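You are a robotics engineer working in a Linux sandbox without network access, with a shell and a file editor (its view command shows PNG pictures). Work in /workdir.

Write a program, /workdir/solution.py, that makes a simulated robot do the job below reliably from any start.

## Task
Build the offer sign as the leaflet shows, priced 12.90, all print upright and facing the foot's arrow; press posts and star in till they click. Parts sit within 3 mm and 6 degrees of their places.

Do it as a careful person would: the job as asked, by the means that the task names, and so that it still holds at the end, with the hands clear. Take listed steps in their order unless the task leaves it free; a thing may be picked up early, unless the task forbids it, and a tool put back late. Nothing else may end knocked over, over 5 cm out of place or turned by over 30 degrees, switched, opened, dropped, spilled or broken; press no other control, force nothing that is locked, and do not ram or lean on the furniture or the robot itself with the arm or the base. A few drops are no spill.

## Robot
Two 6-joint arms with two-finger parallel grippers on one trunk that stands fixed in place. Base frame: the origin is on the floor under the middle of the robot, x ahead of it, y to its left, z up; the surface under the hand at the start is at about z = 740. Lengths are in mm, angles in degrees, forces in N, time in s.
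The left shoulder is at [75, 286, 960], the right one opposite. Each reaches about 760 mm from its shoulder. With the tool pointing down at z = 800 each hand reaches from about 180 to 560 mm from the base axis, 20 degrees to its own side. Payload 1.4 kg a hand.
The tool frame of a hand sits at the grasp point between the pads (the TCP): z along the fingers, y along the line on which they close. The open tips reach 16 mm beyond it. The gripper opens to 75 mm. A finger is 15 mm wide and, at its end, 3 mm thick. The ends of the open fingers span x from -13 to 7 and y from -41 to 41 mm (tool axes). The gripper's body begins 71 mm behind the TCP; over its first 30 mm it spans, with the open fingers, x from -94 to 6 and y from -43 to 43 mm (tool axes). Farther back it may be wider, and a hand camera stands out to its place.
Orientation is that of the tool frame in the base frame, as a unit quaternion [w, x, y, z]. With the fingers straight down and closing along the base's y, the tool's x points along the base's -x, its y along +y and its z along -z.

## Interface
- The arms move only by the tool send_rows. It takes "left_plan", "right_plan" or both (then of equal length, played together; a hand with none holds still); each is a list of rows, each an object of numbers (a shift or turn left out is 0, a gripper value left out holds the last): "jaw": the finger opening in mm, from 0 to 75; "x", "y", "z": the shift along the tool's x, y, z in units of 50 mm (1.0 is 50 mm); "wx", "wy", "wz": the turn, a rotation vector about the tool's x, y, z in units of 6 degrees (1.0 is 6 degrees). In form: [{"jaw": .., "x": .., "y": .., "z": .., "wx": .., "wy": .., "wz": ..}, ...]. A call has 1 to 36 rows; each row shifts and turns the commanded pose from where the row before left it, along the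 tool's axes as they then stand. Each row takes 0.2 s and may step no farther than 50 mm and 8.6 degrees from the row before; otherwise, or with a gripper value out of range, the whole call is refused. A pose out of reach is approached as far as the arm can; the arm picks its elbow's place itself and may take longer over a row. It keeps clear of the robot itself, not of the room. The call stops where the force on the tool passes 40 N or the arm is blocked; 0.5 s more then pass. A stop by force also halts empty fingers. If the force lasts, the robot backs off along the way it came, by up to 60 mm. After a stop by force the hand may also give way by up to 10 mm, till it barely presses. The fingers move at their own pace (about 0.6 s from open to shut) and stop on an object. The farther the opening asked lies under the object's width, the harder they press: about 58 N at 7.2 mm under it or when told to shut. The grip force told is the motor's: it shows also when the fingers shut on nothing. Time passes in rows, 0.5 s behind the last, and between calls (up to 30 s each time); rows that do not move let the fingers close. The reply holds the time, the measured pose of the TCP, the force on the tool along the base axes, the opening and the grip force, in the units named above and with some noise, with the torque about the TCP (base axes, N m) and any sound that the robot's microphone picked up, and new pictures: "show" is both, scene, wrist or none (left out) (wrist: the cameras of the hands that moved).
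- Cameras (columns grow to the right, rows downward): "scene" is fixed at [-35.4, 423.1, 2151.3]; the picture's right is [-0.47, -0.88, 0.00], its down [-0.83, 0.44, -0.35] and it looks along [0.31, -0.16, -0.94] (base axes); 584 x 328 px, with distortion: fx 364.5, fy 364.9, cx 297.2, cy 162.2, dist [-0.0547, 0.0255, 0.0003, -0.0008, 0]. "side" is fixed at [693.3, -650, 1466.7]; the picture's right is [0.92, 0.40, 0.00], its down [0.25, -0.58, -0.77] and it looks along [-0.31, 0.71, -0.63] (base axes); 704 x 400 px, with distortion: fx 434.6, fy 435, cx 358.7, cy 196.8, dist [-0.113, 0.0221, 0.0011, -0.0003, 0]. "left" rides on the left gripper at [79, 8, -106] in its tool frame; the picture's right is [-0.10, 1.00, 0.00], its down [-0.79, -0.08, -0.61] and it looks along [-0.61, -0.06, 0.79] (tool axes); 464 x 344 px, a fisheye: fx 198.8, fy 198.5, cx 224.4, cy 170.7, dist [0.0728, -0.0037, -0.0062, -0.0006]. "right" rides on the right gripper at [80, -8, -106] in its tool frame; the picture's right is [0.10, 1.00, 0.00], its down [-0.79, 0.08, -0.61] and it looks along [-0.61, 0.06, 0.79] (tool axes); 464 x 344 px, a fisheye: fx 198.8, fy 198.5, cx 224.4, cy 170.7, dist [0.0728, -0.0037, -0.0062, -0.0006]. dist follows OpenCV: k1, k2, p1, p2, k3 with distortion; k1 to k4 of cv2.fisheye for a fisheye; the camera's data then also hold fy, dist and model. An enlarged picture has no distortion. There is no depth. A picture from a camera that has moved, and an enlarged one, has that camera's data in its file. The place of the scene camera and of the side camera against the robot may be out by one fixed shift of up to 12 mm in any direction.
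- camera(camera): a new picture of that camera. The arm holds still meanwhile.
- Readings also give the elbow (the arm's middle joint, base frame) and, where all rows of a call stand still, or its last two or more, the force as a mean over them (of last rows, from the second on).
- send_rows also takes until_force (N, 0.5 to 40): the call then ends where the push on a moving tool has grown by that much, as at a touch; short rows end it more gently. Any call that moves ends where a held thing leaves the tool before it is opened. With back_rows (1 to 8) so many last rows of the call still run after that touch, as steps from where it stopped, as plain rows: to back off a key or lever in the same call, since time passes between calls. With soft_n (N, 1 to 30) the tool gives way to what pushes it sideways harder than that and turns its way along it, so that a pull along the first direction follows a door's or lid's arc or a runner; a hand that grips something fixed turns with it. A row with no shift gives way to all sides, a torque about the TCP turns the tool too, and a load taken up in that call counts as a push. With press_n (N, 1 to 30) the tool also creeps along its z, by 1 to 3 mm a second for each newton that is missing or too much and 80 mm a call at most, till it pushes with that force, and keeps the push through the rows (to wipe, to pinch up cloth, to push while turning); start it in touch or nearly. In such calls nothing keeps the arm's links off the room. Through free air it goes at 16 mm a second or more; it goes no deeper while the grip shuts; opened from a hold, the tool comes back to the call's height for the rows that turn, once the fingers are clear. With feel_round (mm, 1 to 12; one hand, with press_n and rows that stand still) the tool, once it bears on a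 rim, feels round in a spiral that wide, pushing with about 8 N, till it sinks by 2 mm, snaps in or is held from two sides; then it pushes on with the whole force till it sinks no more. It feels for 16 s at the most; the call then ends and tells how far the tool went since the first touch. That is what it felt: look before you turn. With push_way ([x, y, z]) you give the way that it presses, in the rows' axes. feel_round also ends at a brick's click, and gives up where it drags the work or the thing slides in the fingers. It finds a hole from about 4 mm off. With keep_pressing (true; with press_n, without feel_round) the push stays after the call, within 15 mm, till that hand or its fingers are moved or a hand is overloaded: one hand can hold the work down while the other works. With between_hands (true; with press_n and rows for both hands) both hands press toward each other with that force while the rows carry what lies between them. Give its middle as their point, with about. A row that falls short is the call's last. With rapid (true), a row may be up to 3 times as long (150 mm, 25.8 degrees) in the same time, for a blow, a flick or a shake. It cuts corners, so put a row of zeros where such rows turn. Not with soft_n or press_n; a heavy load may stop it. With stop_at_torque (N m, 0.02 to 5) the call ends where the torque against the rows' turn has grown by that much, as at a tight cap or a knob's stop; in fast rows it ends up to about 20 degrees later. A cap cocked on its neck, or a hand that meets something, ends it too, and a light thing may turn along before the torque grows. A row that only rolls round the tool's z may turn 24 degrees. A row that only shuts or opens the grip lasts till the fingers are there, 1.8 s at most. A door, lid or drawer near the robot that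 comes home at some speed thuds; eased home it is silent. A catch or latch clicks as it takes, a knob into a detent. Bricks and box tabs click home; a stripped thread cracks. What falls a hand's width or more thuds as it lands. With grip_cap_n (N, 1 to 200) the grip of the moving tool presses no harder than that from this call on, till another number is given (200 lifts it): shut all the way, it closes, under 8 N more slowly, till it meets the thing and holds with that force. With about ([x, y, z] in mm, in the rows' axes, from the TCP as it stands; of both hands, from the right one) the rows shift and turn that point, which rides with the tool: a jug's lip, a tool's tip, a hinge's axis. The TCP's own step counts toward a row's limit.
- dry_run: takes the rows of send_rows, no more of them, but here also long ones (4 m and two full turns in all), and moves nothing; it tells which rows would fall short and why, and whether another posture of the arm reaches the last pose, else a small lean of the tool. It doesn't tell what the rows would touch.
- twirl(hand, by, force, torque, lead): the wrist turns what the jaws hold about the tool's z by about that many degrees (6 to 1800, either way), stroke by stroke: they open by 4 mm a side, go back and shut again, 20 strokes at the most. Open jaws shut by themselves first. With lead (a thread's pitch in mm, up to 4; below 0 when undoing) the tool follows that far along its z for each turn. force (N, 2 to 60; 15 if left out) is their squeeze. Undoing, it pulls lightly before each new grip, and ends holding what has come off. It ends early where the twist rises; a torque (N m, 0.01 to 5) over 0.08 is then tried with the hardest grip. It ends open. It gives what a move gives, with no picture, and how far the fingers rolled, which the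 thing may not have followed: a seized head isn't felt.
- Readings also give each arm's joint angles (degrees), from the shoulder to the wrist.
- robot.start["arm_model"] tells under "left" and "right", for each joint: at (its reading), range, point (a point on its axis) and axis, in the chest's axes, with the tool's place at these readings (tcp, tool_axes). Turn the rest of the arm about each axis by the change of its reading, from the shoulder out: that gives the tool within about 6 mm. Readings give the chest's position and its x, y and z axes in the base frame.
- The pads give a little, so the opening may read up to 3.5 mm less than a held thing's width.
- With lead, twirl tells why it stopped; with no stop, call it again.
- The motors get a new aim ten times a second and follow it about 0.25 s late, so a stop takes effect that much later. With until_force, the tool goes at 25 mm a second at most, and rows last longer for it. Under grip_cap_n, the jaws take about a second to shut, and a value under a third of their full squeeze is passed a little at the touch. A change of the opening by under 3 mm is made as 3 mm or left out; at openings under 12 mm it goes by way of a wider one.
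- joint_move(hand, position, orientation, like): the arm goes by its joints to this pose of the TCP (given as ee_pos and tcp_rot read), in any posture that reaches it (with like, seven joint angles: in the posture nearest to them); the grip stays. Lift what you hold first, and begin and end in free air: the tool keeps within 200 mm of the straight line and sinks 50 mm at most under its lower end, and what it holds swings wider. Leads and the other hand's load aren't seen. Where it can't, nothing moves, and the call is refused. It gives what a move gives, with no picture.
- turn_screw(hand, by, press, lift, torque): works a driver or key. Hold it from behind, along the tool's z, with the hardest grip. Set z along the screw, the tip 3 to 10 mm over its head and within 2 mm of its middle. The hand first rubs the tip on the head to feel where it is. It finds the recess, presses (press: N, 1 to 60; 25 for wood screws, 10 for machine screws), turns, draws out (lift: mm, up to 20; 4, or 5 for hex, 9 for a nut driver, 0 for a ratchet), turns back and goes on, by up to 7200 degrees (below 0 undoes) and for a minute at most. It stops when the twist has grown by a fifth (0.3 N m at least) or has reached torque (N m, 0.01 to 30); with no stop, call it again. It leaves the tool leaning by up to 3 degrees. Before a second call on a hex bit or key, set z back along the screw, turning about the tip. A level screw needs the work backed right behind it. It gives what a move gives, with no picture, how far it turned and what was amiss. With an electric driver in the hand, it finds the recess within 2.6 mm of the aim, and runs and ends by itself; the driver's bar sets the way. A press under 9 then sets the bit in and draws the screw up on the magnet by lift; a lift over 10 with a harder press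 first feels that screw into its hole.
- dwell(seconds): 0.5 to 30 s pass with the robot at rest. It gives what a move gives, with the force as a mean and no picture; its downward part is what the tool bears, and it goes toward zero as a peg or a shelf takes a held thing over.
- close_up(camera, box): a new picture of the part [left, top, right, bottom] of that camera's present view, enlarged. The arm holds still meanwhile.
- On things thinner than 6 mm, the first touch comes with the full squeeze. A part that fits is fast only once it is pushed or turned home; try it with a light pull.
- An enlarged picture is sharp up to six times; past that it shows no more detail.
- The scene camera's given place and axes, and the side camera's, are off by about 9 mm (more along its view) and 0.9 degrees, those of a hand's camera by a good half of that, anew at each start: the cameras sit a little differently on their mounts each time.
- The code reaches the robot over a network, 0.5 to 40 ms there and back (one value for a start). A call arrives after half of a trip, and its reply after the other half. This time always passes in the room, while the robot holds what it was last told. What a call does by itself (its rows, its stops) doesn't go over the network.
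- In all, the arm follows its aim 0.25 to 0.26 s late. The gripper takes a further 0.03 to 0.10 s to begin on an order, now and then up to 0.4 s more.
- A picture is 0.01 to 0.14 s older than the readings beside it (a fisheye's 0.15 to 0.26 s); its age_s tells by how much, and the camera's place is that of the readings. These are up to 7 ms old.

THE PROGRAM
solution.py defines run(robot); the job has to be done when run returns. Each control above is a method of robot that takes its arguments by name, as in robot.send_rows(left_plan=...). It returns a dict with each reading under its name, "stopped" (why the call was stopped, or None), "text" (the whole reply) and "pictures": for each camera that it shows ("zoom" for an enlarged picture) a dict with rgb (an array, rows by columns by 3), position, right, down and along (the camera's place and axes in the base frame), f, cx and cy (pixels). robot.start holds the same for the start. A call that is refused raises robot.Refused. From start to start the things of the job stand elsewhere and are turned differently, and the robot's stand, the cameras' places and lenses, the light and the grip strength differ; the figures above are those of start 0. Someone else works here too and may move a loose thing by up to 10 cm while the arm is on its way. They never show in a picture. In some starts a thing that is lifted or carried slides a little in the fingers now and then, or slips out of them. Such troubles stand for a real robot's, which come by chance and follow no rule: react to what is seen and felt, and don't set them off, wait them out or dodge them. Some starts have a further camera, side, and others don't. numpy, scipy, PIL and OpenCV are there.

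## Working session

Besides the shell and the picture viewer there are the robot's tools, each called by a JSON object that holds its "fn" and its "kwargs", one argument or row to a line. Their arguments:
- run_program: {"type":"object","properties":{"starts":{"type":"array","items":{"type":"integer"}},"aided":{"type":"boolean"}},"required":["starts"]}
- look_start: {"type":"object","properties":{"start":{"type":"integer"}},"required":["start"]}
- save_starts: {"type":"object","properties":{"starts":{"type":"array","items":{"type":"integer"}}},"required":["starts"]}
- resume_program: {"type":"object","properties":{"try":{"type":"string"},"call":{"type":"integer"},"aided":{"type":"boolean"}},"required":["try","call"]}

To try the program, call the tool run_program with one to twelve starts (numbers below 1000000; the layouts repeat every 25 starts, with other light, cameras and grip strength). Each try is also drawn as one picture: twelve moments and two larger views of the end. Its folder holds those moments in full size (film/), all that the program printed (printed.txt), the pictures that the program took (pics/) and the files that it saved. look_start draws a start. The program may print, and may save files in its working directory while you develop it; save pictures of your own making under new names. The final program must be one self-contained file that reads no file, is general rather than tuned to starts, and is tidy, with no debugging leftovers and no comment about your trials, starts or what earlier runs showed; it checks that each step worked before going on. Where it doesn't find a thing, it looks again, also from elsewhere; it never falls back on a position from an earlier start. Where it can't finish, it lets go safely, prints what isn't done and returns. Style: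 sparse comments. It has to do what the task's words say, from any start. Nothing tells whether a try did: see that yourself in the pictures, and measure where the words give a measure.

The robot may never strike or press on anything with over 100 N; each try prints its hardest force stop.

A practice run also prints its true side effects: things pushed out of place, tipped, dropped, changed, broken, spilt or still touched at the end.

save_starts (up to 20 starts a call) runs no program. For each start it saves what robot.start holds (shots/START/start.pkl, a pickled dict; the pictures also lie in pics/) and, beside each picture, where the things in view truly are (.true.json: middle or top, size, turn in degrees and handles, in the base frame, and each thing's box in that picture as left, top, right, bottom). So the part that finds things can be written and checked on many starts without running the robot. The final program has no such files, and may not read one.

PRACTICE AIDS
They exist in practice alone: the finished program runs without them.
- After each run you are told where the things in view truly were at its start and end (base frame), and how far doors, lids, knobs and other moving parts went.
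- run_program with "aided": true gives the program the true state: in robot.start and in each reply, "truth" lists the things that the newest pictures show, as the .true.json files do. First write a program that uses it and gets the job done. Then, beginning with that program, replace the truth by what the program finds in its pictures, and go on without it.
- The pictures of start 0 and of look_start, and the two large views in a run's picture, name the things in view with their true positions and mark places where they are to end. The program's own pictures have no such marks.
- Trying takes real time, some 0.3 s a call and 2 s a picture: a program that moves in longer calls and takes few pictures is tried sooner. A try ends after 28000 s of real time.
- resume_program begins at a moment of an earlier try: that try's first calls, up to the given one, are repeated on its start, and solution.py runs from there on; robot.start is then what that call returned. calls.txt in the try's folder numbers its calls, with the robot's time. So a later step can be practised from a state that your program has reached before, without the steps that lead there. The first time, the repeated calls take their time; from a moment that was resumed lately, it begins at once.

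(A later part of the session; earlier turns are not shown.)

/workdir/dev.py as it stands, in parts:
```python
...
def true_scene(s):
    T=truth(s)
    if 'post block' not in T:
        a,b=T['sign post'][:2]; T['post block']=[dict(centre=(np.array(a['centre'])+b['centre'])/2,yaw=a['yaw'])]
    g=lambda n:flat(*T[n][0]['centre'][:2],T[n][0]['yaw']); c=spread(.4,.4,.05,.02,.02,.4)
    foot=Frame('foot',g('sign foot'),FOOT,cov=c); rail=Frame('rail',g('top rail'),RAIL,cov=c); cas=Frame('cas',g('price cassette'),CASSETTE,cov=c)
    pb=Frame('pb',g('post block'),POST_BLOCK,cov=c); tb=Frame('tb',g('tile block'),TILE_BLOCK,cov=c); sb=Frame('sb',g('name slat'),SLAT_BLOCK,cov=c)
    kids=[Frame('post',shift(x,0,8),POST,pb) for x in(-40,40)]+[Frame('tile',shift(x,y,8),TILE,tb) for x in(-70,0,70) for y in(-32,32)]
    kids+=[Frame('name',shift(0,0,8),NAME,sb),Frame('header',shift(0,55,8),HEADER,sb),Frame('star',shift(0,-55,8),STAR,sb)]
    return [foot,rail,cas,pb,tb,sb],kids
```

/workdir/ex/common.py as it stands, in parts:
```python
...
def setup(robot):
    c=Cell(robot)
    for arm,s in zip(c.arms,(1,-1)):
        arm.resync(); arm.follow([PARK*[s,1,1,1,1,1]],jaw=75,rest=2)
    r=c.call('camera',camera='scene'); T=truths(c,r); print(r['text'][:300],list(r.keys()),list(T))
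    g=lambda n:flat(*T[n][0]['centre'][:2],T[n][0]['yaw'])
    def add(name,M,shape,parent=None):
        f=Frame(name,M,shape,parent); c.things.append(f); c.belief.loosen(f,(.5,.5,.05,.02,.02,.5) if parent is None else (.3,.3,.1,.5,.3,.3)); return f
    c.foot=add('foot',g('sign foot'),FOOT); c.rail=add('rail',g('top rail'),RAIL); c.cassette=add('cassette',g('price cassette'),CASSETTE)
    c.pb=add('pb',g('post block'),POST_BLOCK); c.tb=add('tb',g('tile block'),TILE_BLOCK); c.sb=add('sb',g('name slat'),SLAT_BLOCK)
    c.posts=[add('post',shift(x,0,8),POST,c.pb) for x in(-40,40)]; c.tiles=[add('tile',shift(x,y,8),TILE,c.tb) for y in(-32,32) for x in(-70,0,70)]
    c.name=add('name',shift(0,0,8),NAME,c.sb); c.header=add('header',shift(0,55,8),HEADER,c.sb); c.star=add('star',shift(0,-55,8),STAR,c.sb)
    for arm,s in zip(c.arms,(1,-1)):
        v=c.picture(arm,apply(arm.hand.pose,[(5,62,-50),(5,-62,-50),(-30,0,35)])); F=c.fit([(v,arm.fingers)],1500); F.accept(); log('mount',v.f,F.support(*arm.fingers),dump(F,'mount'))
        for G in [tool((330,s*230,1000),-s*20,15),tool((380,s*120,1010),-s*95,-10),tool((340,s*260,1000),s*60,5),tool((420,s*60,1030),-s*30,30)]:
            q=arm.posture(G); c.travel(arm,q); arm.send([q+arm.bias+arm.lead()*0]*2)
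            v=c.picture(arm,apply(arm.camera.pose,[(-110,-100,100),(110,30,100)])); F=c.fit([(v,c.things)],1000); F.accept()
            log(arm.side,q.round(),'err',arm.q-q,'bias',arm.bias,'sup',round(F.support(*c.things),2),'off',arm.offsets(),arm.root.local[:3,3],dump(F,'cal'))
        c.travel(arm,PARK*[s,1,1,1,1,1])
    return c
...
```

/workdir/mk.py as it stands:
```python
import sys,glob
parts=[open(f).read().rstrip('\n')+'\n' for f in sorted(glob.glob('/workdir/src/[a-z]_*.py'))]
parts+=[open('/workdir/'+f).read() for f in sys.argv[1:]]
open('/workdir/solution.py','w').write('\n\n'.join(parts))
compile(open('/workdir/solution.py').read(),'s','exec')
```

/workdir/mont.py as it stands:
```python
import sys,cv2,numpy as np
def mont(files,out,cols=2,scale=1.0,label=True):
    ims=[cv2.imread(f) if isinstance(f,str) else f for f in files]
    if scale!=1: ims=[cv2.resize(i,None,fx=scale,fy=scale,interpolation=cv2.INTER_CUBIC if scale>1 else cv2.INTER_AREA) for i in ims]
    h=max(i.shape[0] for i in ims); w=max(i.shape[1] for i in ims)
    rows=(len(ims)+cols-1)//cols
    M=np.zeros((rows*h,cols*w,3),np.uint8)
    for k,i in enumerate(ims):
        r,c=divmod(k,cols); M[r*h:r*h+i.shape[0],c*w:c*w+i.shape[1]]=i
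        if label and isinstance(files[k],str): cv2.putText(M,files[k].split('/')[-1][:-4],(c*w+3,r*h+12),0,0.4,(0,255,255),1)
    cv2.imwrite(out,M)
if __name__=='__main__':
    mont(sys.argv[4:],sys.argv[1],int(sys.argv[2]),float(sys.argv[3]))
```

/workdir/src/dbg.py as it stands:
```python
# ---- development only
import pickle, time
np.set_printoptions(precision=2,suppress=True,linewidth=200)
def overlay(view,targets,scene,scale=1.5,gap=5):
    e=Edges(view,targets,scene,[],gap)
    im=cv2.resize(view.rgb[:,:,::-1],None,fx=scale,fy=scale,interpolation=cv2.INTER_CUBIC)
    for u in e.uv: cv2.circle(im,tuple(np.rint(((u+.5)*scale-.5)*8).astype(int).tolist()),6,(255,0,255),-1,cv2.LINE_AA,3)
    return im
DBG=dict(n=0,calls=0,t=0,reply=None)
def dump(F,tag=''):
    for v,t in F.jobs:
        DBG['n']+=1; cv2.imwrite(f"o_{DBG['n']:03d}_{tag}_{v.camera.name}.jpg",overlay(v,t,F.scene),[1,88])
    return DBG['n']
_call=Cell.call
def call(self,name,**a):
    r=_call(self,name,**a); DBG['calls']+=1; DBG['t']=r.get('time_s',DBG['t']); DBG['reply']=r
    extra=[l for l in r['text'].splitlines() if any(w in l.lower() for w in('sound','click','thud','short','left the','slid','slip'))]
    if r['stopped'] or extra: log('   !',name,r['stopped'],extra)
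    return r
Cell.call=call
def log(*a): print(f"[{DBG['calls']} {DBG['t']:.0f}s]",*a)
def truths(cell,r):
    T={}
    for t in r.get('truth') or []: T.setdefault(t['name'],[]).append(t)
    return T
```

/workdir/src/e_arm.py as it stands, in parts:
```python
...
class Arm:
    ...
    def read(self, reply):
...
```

{"fn": "run_program", "kwargs": {
  "starts": [0],
  "aided": true
}}

```text
start 0: the program crashed; ended at 11 s after 5 calls; force stops 0; side effects: none; picture: runs/009_start0/film.png
truly, at the start (base frame, mm): sign foot middle [600.0, -85.0, 757.0], turned -161.0 degrees; name slat middle [457.0, 279.0, 769.0], turned -62.0 degrees; header slat middle [506.0, 306.0, 769.0], turned -62.0 degrees; price cassette middle [270.0, 434.0, 778.0], turned -92.0 degrees; figure nine tile middle [259.0, -129.0, 780.0], turned -76.0 degrees; figure one tile middle [293.0, -265.0, 780.0], turned -76.0 degrees; figure zero tile middle [321.0, -113.0, 780.0], turned -76.0 degrees; figure two tile middle [338.0, -181.0, 780.0], turned -76.0 degrees; top rail middle [384.0, 67.0, 749.0], turned -12.0 degrees; sign post middle [521.0, -327.0, 846.0], turned -121.0 degrees; sign post middle [563.0, -258.0, 846.0], turned -121.0 degrees; sale star middle [409.0, 253.0, 788.0], turned -62.0 degrees; figure five tile middle [276.0, -197.0, 780.0], turned -76.0 degrees; figure seven tile middle [355.0, -249.0, 780.0], turned -76.0 degrees; tile block middle [307.0, -189.0, 751.0], turned -76.0 degrees; post block middle [542.0, -292.0, 757.0], turned -121.0 degrees
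truly, at the end (base frame, mm): sign foot middle [600.0, -85.0, 757.0], turned -161.0 degrees; name slat middle [457.0, 279.0, 769.0], turned -62.0 degrees; header slat middle [506.0, 306.0, 769.0], turned -62.0 degrees; price cassette middle [270.0, 434.0, 778.0], turned -92.0 degrees; figure nine tile middle [259.0, -129.0, 780.0], turned -76.0 degrees; figure one tile middle [293.0, -265.0, 780.0], turned -76.0 degrees; figure zero tile middle [321.0, -113.0, 780.0], turned -76.0 degrees; figure two tile middle [338.0, -181.0, 780.0], turned -76.0 degrees; top rail middle [384.0, 67.0, 749.0], turned -12.0 degrees; sign post middle [521.0, -327.0, 846.0], turned -121.0 degrees; sign post middle [563.0, -258.0, 846.0], turned -121.0 degrees; sale star middle [409.0, 253.0, 788.0], turned -62.0 degrees; end cap middle [299.0, -632.0, 751.0], turned -178.0 degrees; end cap middle [359.0, -632.0, 751.0], turned -178.0 degrees; figure seven tile middle [355.0, -249.0, 780.0], turned -76.0 degrees; figure five tile middle [276.0, -197.0, 780.0], turned -76.0 degrees
taken ['stopped', 'text', 'taken', 'truth', 'pictures'] ['sign foot', 'name slat', 'header slat', 'price cassette', 'figure nine tile', 'figure one tile', 'figure zero tile', 'figure two tile', 'top rail', 'sign post', 'sale star', 'end cap', 'figure seven tile', 'figure five tile']
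Traceback (most recent call last):
  File "solution.py", line 952, in run
    c=setup(robot); arm=c.right
  File "solution.py", line 931, in setup
    c.pb=add('pb',g('post block'),POST_BLOCK); c.tb=add('tb',g('tile block'),TILE_BLOCK); c.sb=add('sb',g('name slat'),SLAT_BLOCK)
                  ~^^^^^^^^^^^^^^
  File "solution.py", line 927, in <lambda>
    g=lambda n:flat(*T[n][0]['centre'][:2],T[n][0]['yaw'])
                     ~^^^
KeyError: 'post block'
```

```bash
cd /workdir; python3 - <<'E'
s=open('ex/common.py').read()
s=s.replace("    g=lambda n:","""    a,b=T['sign post'][:2]; T['post block']=[dict(centre=(np.array(a['centre'])+b['centre'])/2,yaw=a['yaw'])]
    a,b=T['figure nine tile'][0],T['figure seven tile'][0]; T['tile block']=[dict(centre=(np.array(a['centre'])+b['centre'])/2,yaw=a['yaw'])]
    g=lambda n:""").replace("print(r['text'][:300],list(r.keys()),list(T))","print(r['text'][:300],r['taken'])")
open('ex/common.py','w').write(s)
E
python3 mk.py src/dbg.py ex/common.py ex/e1.py
```

```text
(no output)
```

{"fn": "run_program", "kwargs": {
  "starts": [0],
  "aided": true
}}

```text
start 0: the program ran to its end; ended at 207 s after 166 calls; force stops 0; side effects: none; picture: runs/010_start0/film.png
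truly, at the start (base frame, mm): sign foot middle [600.0, -85.0, 757.0], turned -161.0 degrees; name slat middle [457.0, 279.0, 769.0], turned -62.0 degrees; header slat middle [506.0, 306.0, 769.0], turned -62.0 degrees; price cassette middle [270.0, 434.0, 778.0], turned -92.0 degrees; figure nine tile middle [259.0, -129.0, 780.0], turned -76.0 degrees; figure one tile middle [293.0, -265.0, 780.0], turned -76.0 degrees; figure zero tile middle [321.0, -113.0, 780.0], turned -76.0 degrees; figure two tile middle [338.0, -181.0, 780.0], turned -76.0 degrees; top rail middle [384.0, 67.0, 749.0], turned -12.0 degrees; sign post middle [521.0, -327.0, 846.0], turned -121.0 degrees; sign post middle [563.0, -258.0, 846.0], turned -121.0 degrees; sale star middle [409.0, 253.0, 788.0], turned -62.0 degrees; figure five tile middle [276.0, -197.0, 780.0], turned -76.0 degrees; figure seven tile middle [355.0, -249.0, 780.0], turned -76.0 degrees; tile block middle [307.0, -189.0, 751.0], turned -76.0 degrees; post block middle [542.0, -292.0, 757.0], turned -121.0 degrees
truly, at the end (base frame, mm): sign foot middle [506.0, -2.0, 757.0], turned -126.0 degrees; name slat middle [457.0, 279.0, 769.0], turned -62.0 degrees; header slat middle [506.0, 306.0, 769.0], turned -62.0 degrees; price cassette middle [270.0, 434.0, 778.0], turned -92.0 degrees; figure nine tile middle [259.0, -129.0, 780.0], turned -76.0 degrees; figure one tile middle [293.0, -265.0, 780.0], turned -76.0 degrees; figure zero tile middle [321.0, -113.0, 780.0], turned -76.0 degrees; figure two tile middle [338.0, -181.0, 780.0], turned -76.0 degrees; top rail middle [367.0, 76.0, 749.0], turned -9.0 degrees; sign post middle [521.0, -327.0, 846.0], turned -121.0 degrees; sign post middle [563.0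, -258.0, 846.0], turned -121.0 degrees; sale star middle [409.0, 253.0, 788.0], turned -62.0 degrees; tile block middle [307.0, -189.0, 751.0], turned -76.0 degrees; figure seven tile middle [355.0, -249.0, 780.0], turned -76.0 degrees; figure five tile middle [276.0, -197.0, 780.0], turned -76.0 degrees; post block middle [542.0, -292.0, 757.0], turned -121.0 degrees
0. 0. 0.] [ 0.13  0.06 -0.04  0.09 -0.05 -0.33] [ 499.46 -119.59  770.14] [-2.3 -0.9  0.6] [2.45, 0.83, 0.05] [0.0, 0.21, 0.17]
[147 169s] drag [-13.02   2.74  -0.4 ] [-0.08  2.06  0.17] [ 1.31 -0.84  1.16  1.07  0.64  1.4 ] [ 8.9  0.2 -0.3] [0.34, 0.79, 0.15] 29.9
[148 170s] drag [-25.43   6.58  -0.98] [-0.7   4.39  0.3 ] [ 2.1  -0.81  1.11  3.42  0.01  2.37] [12.2 -0.9 -1. ] [0.44, 0.57, 0.34] 29.9
[149 172s] drag [-30.14   6.51  -0.95] [-1.11  5.61 -1.84] [ 2.37 -0.64  0.65  5.86 -1.63  0.56] [12.5 -1.3 -3. ] [0.35, 0.8, 0.02] 29.9
[150 174s] drag [-36.08   4.01  -0.73] [-1.28  6.66 -4.22] [ 2.54 -1.03  1.22  6.66 -2.15 -1.58] [12.9 -1.  -2.4] [0.4, 0.76, -0.33] 29.9
[151 176s] drag [-41.81   4.48  -0.89] [-1.91  7.97 -4.91] [ 2.75 -0.98  0.98  8.01 -3.12 -2.64] [ 9.9 -2.4 -2.7] [0.57, 0.2, -0.57] 29.9
[152 178s] drag [-46.95   4.66  -1.31] [-2.23  8.85 -5.78] [ 3.06 -1.09  1.16  8.68 -3.76 -3.1 ] [11.5 -1.3 -5.4] [0.55, -0.07, -0.6] 29.9
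[153 180s] drag [-50.72   4.56  -1.35] [-2.41  9.66 -6.53] [ 3.31 -1.09  1.01  9.49 -4.31 -3.48] [11.6 -2.4 -5. ] [0.59, -0.14, -0.77] 29.9
[154 183s] drag [-50.57   3.59  -1.6 ] [-2.78  9.83 -6.83] [ 3.16 -0.99  0.88  9.46 -5.04 -3.83] [11.4 -1.  -6.2] [0.57, -0.07, -0.82] 29.9
[155 185s] turn [-49.56   5.05  -1.85] [ -4.32   9.48 -10.8 ] [ 3.37 -0.78  0.73  9.09 -5.83 -7.73] [ 7.2 -3.7 -5.7] [0.6, -0.26, -1.39] 30.0
[156 187s] turn [-49.1    7.27  -2.49] [ -5.69   8.98 -11.4 ] [ 3.51 -0.42  0.48  8.89 -6.28 -8.32] [ 8.4 -3.  -4.6] [0.54, -0.2, -1.53] 30.6
[157 190s] turn [-45.21   8.26  -3.43] [-6.77  7.52 -9.23] [ 3.12 -0.09  0.42  7.79 -6.49 -6.68] [ 5.1 -4.8 -2.8] [0.63, -0.31, -1.3] 30.7
[158 192s] turn [-44.16   8.34  -3.67] [-7.09  6.88 -9.5 ] [ 3.26  0.08  0.57  7.73 -6.09 -6.99] [ 4.9 -5.3 -2.3] [0.69, -0.25, -1.35] 30.6
[159 195s] turn [-44.66   6.52  -4.42] [-7.57  6.72 -8.19] [ 3.11  0.3   0.4   8.27 -5.78 -5.98] [ 9.3 -2.4 -2.8] [0.46, 0.05, -1.27] 30.6
[160 197s] turn [-45.18   6.04  -4.62] [ -8.44   6.28 -10.8 ] [ 3.24  0.57  0.52  8.36 -6.07 -8.59] [ 5.2 -4.8 -2.2] [0.63, -0.04, -1.57] 30.6
[161 199s] turn [-46.34   4.25  -5.17] [-8.74  6.06 -9.4 ] [ 3.21  0.45  0.69  8.84 -5.48 -7.41] [ 6.3 -3.3 -2.8] [0.65, 0.02, -1.42] 30.4
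[162 202s] turn [-46.75   2.27  -5.45] [-9.08  5.75 -8.95] [ 3.16  0.42  0.82  9.2  -5.01 -7.2 ] [ 8.3 -2.8 -1.6] [0.64, 0.09, -1.37] 30.4
[{'name': 'sign foot', 'centre': [506.0, -2.0, 757.0], 'size': [260.0, 90.0, 34.0], 'yaw': -126.0, 'tilt': 0, 'foot_top_z': [740.0, 774.0]}]
```

```bash
cd /workdir; head -62 runs/010_start0/printed.txt | cut -c1-260; python3 mont.py v/a.png 4 .57 runs/010_start0/o_*.jpg
```

```text
taken 
[6 11s] mount 333.2 0.8444888128810738 1
[9 15s] left [-15.  -3. 102.  66.   1.   5.] err [ 0.23 -0.05 -0.16  0.1   0.29  0.18] bias [-0.11  0.12  0.07  0.03 -0.   -0.18] sup 0.72 off [ 0.04  0.07  0.03  0.78 -0.55 -0.53] [ 61.58 300.33 960.68] 2
[12 20s] left [-39.  32.  58.  94.  -8.  56.] err [-0.12  0.14  0.21 -6.92 -0.17 -0.27] bias [ 0.03  0.06 -0.12  1.53  0.09 -0.1 ] sup 0.65 off [-0.04 -0.41  0.22  0.99 -0.75 -0.63] [ 63.57 299.82 959.9 ] 3
[15 27s] left [ -3.   4.  95.  77.  -4. -62.] err [-0.02 -0.18 -0.01  1.    0.02  0.15] bias [ 0.01  0.17  0.03  0.61 -0.03 -0.13] sup 0.74 off [ 0.05 -0.52  0.19  1.02 -0.57 -0.55] [ 63.77 299.56 959.61] 4
[18 32s] left [-34.  18.  75.  56.  -2.  -3.] err [ 0.12  0.42 -0.02  0.51  0.06 -0.09] bias [-0.01 -0.12  0.06  0.26 -0.26 -0.19] sup 0.74 off [-0.07 -0.41  0.15  0.98 -0.58 -0.59] [ 63.5  300.22 959.8 ] 5
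[20 38s] mount 338.3 0.7808682895508695 6
[23 42s] right [ 15.  -3. 102.  66.  -1.  -5.] err [-0.15  0.13 -0.41  0.51 -0.27  0.15] bias [ 0.06  0.06 -0.05  0.16 -0.02 -0.07] sup 0.65 off [ 0.06  0.13  0.03  1.14 -0.97 -2.81] [  63.67 -300.67  961.  ] 7
[26 48s] right [ 39.  32.  59.  94.   9. -53.] err [-0.05  0.15 -0.04 -6.26 -0.06  0.11] bias [ 0.03  0.01 -0.3   1.66 -0.05 -0.18] sup 0.74 off [-0.23 -0.3   0.22  1.38 -0.97 -2.91] [  66.22 -299.46  959.86] 8
[29 55s] right [ 3.  3. 96. 77.  5. 65.] err [ 0.03 -0.17  0.05  1.04  0.07 -0.07] bias [-0.05  0.14 -0.11  0.7  -0.01  0.1 ] sup 0.74 off [-0.32 -0.6   0.2   1.57 -1.27 -3.1 ] [  67.19 -298.73  958.37] 9
[32 60s] right [35. 17. 75. 55.  4.  7.] err [-0.17  0.28 -0.05  0.72  0.05  0.24] bias [ 0.01  0.07 -0.36  0.49  0.06 -0.11] sup 0.74 off [-0.37 -0.54  0.16  1.6  -1.29 -3.22] [  67.09 -298.73  958.27] 10
[34 71s]     servo [ 1.69 -0.56 -0.01] [ 0.06 -0.28 -0.06] dq [-0.23 -0.12  0.2  -0.33 -0.12 -0.27] lead [ 0.18  0.81 -0.6  -0.56 -0.52 -0.64] bias [-0.02  0.11 -0.22  0.07  0.03 -0.19]
[35 72s]     servo [-0.88  0.3   0.39] [ 0.04 -0.01  0.1 ] dq [ 0.11 -0.17  0.19 -0.06  0.04  0.21] lead [-0.22  0.17  0.38 -0.48 -0.43 -0.33] bias [ 0.04  0.11 -0.22  0.04  0.05 -0.06]
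[36 73s]     servo [-0.05 -1.57  0.28] [-0.09  0.16  0.28] dq [-0.17 -0.   -0.07  0.28 -0.02  0.09] lead [ 0.04 -0.53  0.16 -0.18 -0.28  0.38] bias [ 0.04  0.11 -0.26  0.21  0.05 -0.01]
[37 73s]     servo [0.24 0.79 0.26] [ 0.17 -0.05 -0.23] dq [ 0.14 -0.02 -0.02 -0.09  0.14 -0.08] lead [-0.12 -0.56 -0.14  0.62 -0.21  0.26] bias [ 0.12  0.11 -0.26  0.15  0.05 -0.06]
[38 74s]     servo [ 1.18 -0.52  0.48] [ 0.1  -0.11  0.1 ] dq [-0.14 -0.05 -0.04 -0.05  0.01 -0.03] lead [ 0.28 -0.68 -0.26  0.21  0.38 -0.1 ] bias [ 0.04  0.08 -0.26  0.15  0.05 -0.06]
[39 75s]     servo [-1.28  1.03  0.4 ] [-0.24 -0.06 -0.13] dq [ 0.1  -0.03 -0.05  0.14 -0.22 -0.03] lead [-0.16 -0.7  -0.46  0.15  0.2  -0.26] bias [ 0.1   0.07 -0.26  0.15  0.05 -0.06]
[40 76s]     servo [ 1.41 -1.15 -0.12] [ 0.27 -0.14  0.17] dq [-0.17 -0.22  0.4  -0.41  0.14  0.03] lead [ 0.09 -0.91 -0.27  0.24 -0.31 -0.34] bias [ 0.1  -0.07 -0.26 -0.09  0.14 -0.06]
[41 76s]     servo [-2.19 -0.53 -1.51] [-0.28  0.18 -0.12] dq [ 0.07 -0.12  0.52 -0.1  -0.14 -0.08] lead [-0.13 -0.93  0.7  -0.69  0.11 -0.3 ] bias [ 0.14 -0.14  0.05 -0.15  0.14 -0.06]
[42 77s]     servo [-1.58 -1.31 -1.54] [-0.08  0.33  0.02] dq [ 0.05 -0.07  0.46 -0.05  0.1   0.03] lead [ 0.18 -0.96  0.95 -0.71 -0.26 -0.37] bias [ 0.14 -0.18  0.32 -0.19  0.2  -0.03]
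[43 78s]     servo [ 1.37 -0.26  2.3 ] [-0.07 -0.25  0.27] dq [-0.25 -0.03 -0.49  0.36 -0.22  0.04] lead [ 0.1  -0.96  0.29 -0.33 -0.09 -0.2 ] bias [ 0.14 -0.2   0.03  0.03  0.2  -0.03]
[44 78s]     servo [1.92 2.19 0.97] [ 0.29 -0.38 -0.09] dq [ 0.1   0.08 -0.35 -0.22  0.08  0.05] lead [-0.06 -0.87 -0.77  0.31 -0.23  0.01] bias [ 0.2  -0.15 -0.18 -0.1   0.24 -0.03]
[45 79s]     servo [-2.46 -2.25 -0.57] [-0.41  0.78  0.21] dq [-0.01  0.32 -0.44  1.02  0.04  0.12] lead [ 0.31 -0.22 -1.07  0.45  0.12  0.34] bias [ 0.2  -0.15 -0.44 -0.1   0.24 -0.03]
[46 80s]     servo [ 0.44 -0.86 -1.34] [-0.1   0.16  0.12] dq [-0.14  0.23 -0.09  0.06 -0.03 -0.03] lead [ 0.12  0.83 -0.98  0.46  0.25  0.28] bias [ 0.2  -0.01 -0.5  -0.07  0.24 -0.05]
[47 81s]     servo [-0.81  0.02 -1.42] [-0.21  0.09 -0.13] dq [ 0.01  0.1   0.15 -0.05 -0.14 -0.13] lead [-0.09  0.84 -0.8   0.38  0.    0.02] bias [ 0.21  0.05 -0.41 -0.1   0.24 -0.05]
[48 81s] servo (13, 1.638594104518008)
[49 83s]     servo [-2.   -1.96 -0.33] [-0.4   0.34  0.47] dq [-0.15 -0.02  0.08  0.46 -0.21  0.28] lead [ 0.35 -0.69  0.12 -0.14  0.38  0.57] bias [ 0.11  0.07 -0.36  0.18  0.24  0.11]
[50 84s]     servo [ 0.71  2.03 -0.32] [ 0.09 -0.39 -0.22] dq [ 0.1  -0.04  0.14 -0.49 -0.1  -0.08] lead [-0.08 -0.72  0.23  0.18 -0.36  0.38] bias [ 0.18  0.05 -0.28 -0.12  0.18  0.06]
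[51 84s]     servo [ 0.36 -1.49 -0.46] [0.12 0.18 0.1 ] dq [-0.1  -0.03  0.14  0.    0.17 -0.  ] lead [ 0.23 -0.73  0.31 -0.62 -0.15  0.04] bias [ 0.18  0.03 -0.19 -0.12  0.28  0.06]
[52 85s]     servo [-2.21  0.72 -0.02] [-0.4   0.09 -0.1 ] dq [ 0.12  0.03 -0.07  0.31 -0.29 -0.01] lead [-0.   -0.69  0.19 -0.31  0.25  0.02] bias [ 0.25  0.05 -0.23  0.07  0.28  0.06]
[53 86s]     servo [ 1.51  0.16 -0.14] [ 0.07 -0.14  0.1 ] dq [-0.13  0.12 -0.17 -0.1  -0.03 -0.01] lead [ 0.34 -0.43 -0.24  0.47 -0.24 -0.01] bias [ 0.25  0.05 -0.23  0.01  0.27  0.06]
[54 86s]     servo [-1.86 -0.74 -2.02] [-0.3   0.15 -0.02] dq [-0.01 -0.07  0.55 -0.2  -0.2  -0.05] lead [-0.06  0.   -0.13 -0.11 -0.43 -0.11] bias [0.24 0.05 0.1  0.01 0.15 0.06]
[55 87s]     servo [0.18 0.79 2.07] [-0.1  -0.12 -0.04] dq [-0.01  0.03 -0.52  0.45 -0.15 -0.04] lead [-0.06 -0.24  0.03 -0.05 -0.5  -0.33] bias [ 0.24  0.05 -0.21  0.28  0.06  0.04]
[56 88s]     servo [2.19 2.44 1.15] [ 0.42 -0.43 -0.09] dq [ 0.14  0.03 -0.3  -0.32  0.18  0.1 ] lead [ 0.08 -0.11 -0.97  0.46 -0.26 -0.22] bias [ 0.32  0.05 -0.39  0.08  0.17  0.09]
[57 89s]     servo [ 0.16 -1.56  0.46] [-0.14  0.13  0.13] dq [-0.21  0.   -0.12  0.32 -0.09 -0.1 ] lead [ 0.41  0.01 -0.96 -0.1   0.38  0.07] bias [ 0.2   0.05 -0.47  0.28  0.17  0.09]
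[58 90s]     servo [ 0.79  1.19 -0.64] [ 0.12 -0.23 -0.06] dq [ 0.05  0.02  0.11 -0.4   0.01  0.01] lead [-0.05  0.04 -0.8   0.38  0.03 -0.24] bias [ 0.23  0.05 -0.4   0.04  0.17  0.1 ]
[59 90s]     servo [-1.83 -3.13 -0.67] [-0.22  0.64  0.2 ] dq [-0.11  0.02  0.09  0.57  0.1   0.03] lead [ 0.06  0.14 -0.26  0.11  0.16 -0.15] bias [ 0.23  0.05 -0.4   0.38  0.17  0.1 ]
[60 91s]     servo [ 0.89  2.93 -0.5 ] [-0.01 -0.61 -0.05] dq [ 0.06 -0.02  0.15 -0.67 -0.3   0.06] lead [-0.01  0.2   0.2   0.21  0.25  0.05] bias [ 0.27  0.05 -0.31 -0.02  0.17  0.1 ]
[61 92s]     servo [ 0.44 -1.15  0.75] [0.18 0.09 0.09] dq [-0.06 -0.13  0.03  0.1   0.2   0.03] lead [ 0.18 -0.03  0.18 -0.42 -0.13  0.31] bias [ 0.27  0.05 -0.29  0.04  0.29  0.1 ]
[62 92s]     servo [-0.91  0.54  0.07] [-0.18 -0.02 -0.13] dq [ 0.06 -0.02 -0.    0.08 -0.16 -0.07] lead [ 0.03 -0.56  0.16  0.04  0.49  0.38] bias [ 0.3   0.05 -0.29  0.04  0.29  0.1 ]
[63 93s] servo (13, 1.0574889231119227)
[78 105s] servo (13, 1.3102557400264192)
[92 115s] servo (13, 0.21746433907693896)
[107 127s] servo (13, 1.0670167974831468)
[122 139s] servo (13, 1.5754821937000854)
[122 139s] 23.87291618030194 (array([[22.71, 54.94, 70.9 , 42.26,  1.85,  6.35],
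       [22.71, 50.26, 65.44, 52.44,  1.85,  6.35]]), 106, 180, 10)
[127 145s] pre 0.692228282371384 [599.81 -85.3  740.  ] -160.84868070431494 11 [{'name': 'sign foot', 'centre': [600.0, -85.0, 757.0], 'size': [260.0, 90.0, 34.0], 'yaw': -161.0, 'tilt': 0, 'foot_top_z': [740.0, 774.0]}]
[133 150s] (4, 1.308140223809035)
[135 151s] at 0.5299798086979898 [599.81 -85.3  740.  ] -160.85820392558233 12 [{'name': 'sign foot', 'centre': [600.0, -85.0, 757.0], 'size': [260.0, 90.0, 34.0], 'yaw': -161.0, 'tilt': 0, 'foot_top_z': [740.0, 774.0]}]
[136 153s] grip 29.9 [ 1.8  0.5 -0.1]
[137 155s] press 5 [ 0.    1.6   0.83 -0.01  0.02  0.  ] [ 0.06  0.12  0.09 -0.1  -0.03 -0.05] [-0.3  0.3  4.5] [-1.22, -0.05, 4.79] [-0.14, 0.13, 0.0]
[138 156s] press 10 [ 0.    3.2   1.66 -0.05  0.03 -0.  ] [ 0.1   0.11  0.36 -0.36 -0.03 -0.14] [-3.7 -0.8  9.2] [-1.87, -0.56, 9.37] [-0.05, -0.07, 0.06]
[139 157s] press 15 [ 0.    4.8   2.48 -0.07  0.05 -0.  ] [ 0.09  0.33  0.17 -0.28 -0.06 -0.13] [ 1.1  0.8 14.7] [1.17, 1.15, 14.58] [-0.18, 0.15, -0.03]
[140 158s] press 20 [ 0.    6.4   3.3  -0.15  0.07 -0.  ] [ 0.2   0.3   0.53 -0.61 -0.05 -0.15] [ 1.1  0.5 18.2] [0.7, 0.23, 18.64] [-0.03, 0.27, 0.07]
[141 160s] lift 0 [0. 0. 0. 0. 0. 0.] [ 0.09  0.03  0.01 -0.05 -0.01 -0.16] [ 499.94 -119.85  770.16] [-0.1 -0.4  0.5] [-0.54, 0.14, 1.24] [-0.04, -0.09, -0.01]
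[142 161s] lift 5 [ 0.   -1.6  -0.83  0.01 -0.01 -0.  ] [ 0.09 -0.17  0.18 -0.16 -0.09 -0.15] [ 499.93 -119.55  771.05] [-3.9 -1.6 -4. ] [-3.13, -1.19, -3.7] [0.1, -0.29, 0.05]
[143 163s] lift 10 [ 0.   -3.21 -1.67 -0.01 -0.04  0.  ] [ 0.   -0.29  0.14 -0.1  -0.08 -0.24] [ 500.63 -120.14  772.24] [-0.8 -0.1 -9. ] [-0.83, 0.05, -8.88] [0.04, -0.16, 0.03]
[144 164s] lift 15 [ 0.   -4.82 -2.51 -0.06 -0.05  0.  ] [ 0.05 -0.42  0.12 -0.06 -0.03 -0.08] [ 500.82 -119.65  773.32] [ -1.8  -0.3 -12.8] [-1.54, -0.51, -12.47] [-0.15, 0.28, 0.05]
[145 165s] lift 20 [ 0.   -6.43 -3.36 -0.14 -0.07  0.  ] [ 0.05 -0.47 -0.8   1.04  0.03 -0.31] [ 501.77 -119.61  777.41] [  1.9   0.5 -15.4] [2.4, 1.27, -14.88] [-0.3, 0.46, 0.06]
[146 167s] lift 0 [0. 0. 0. 0. 0. 0.] [ 0.13  0.06 -0.04  0.09 -0.05 -0.33] [ 499.46 -119.59  770.14] [-2.3 -0.9  0.6] [2.45, 0.83, 0.05] [0.0, 0.21, 0.17]
[147 169s] drag [-13.02   2.74  -0.4 ] [-0.08  2.06  0.17] [ 1.31 -0.84  1.16  1.07  0.64  1.4 ] [ 8.9  0.2 -0.3] [0.34, 0.79, 0.15] 29.9
```

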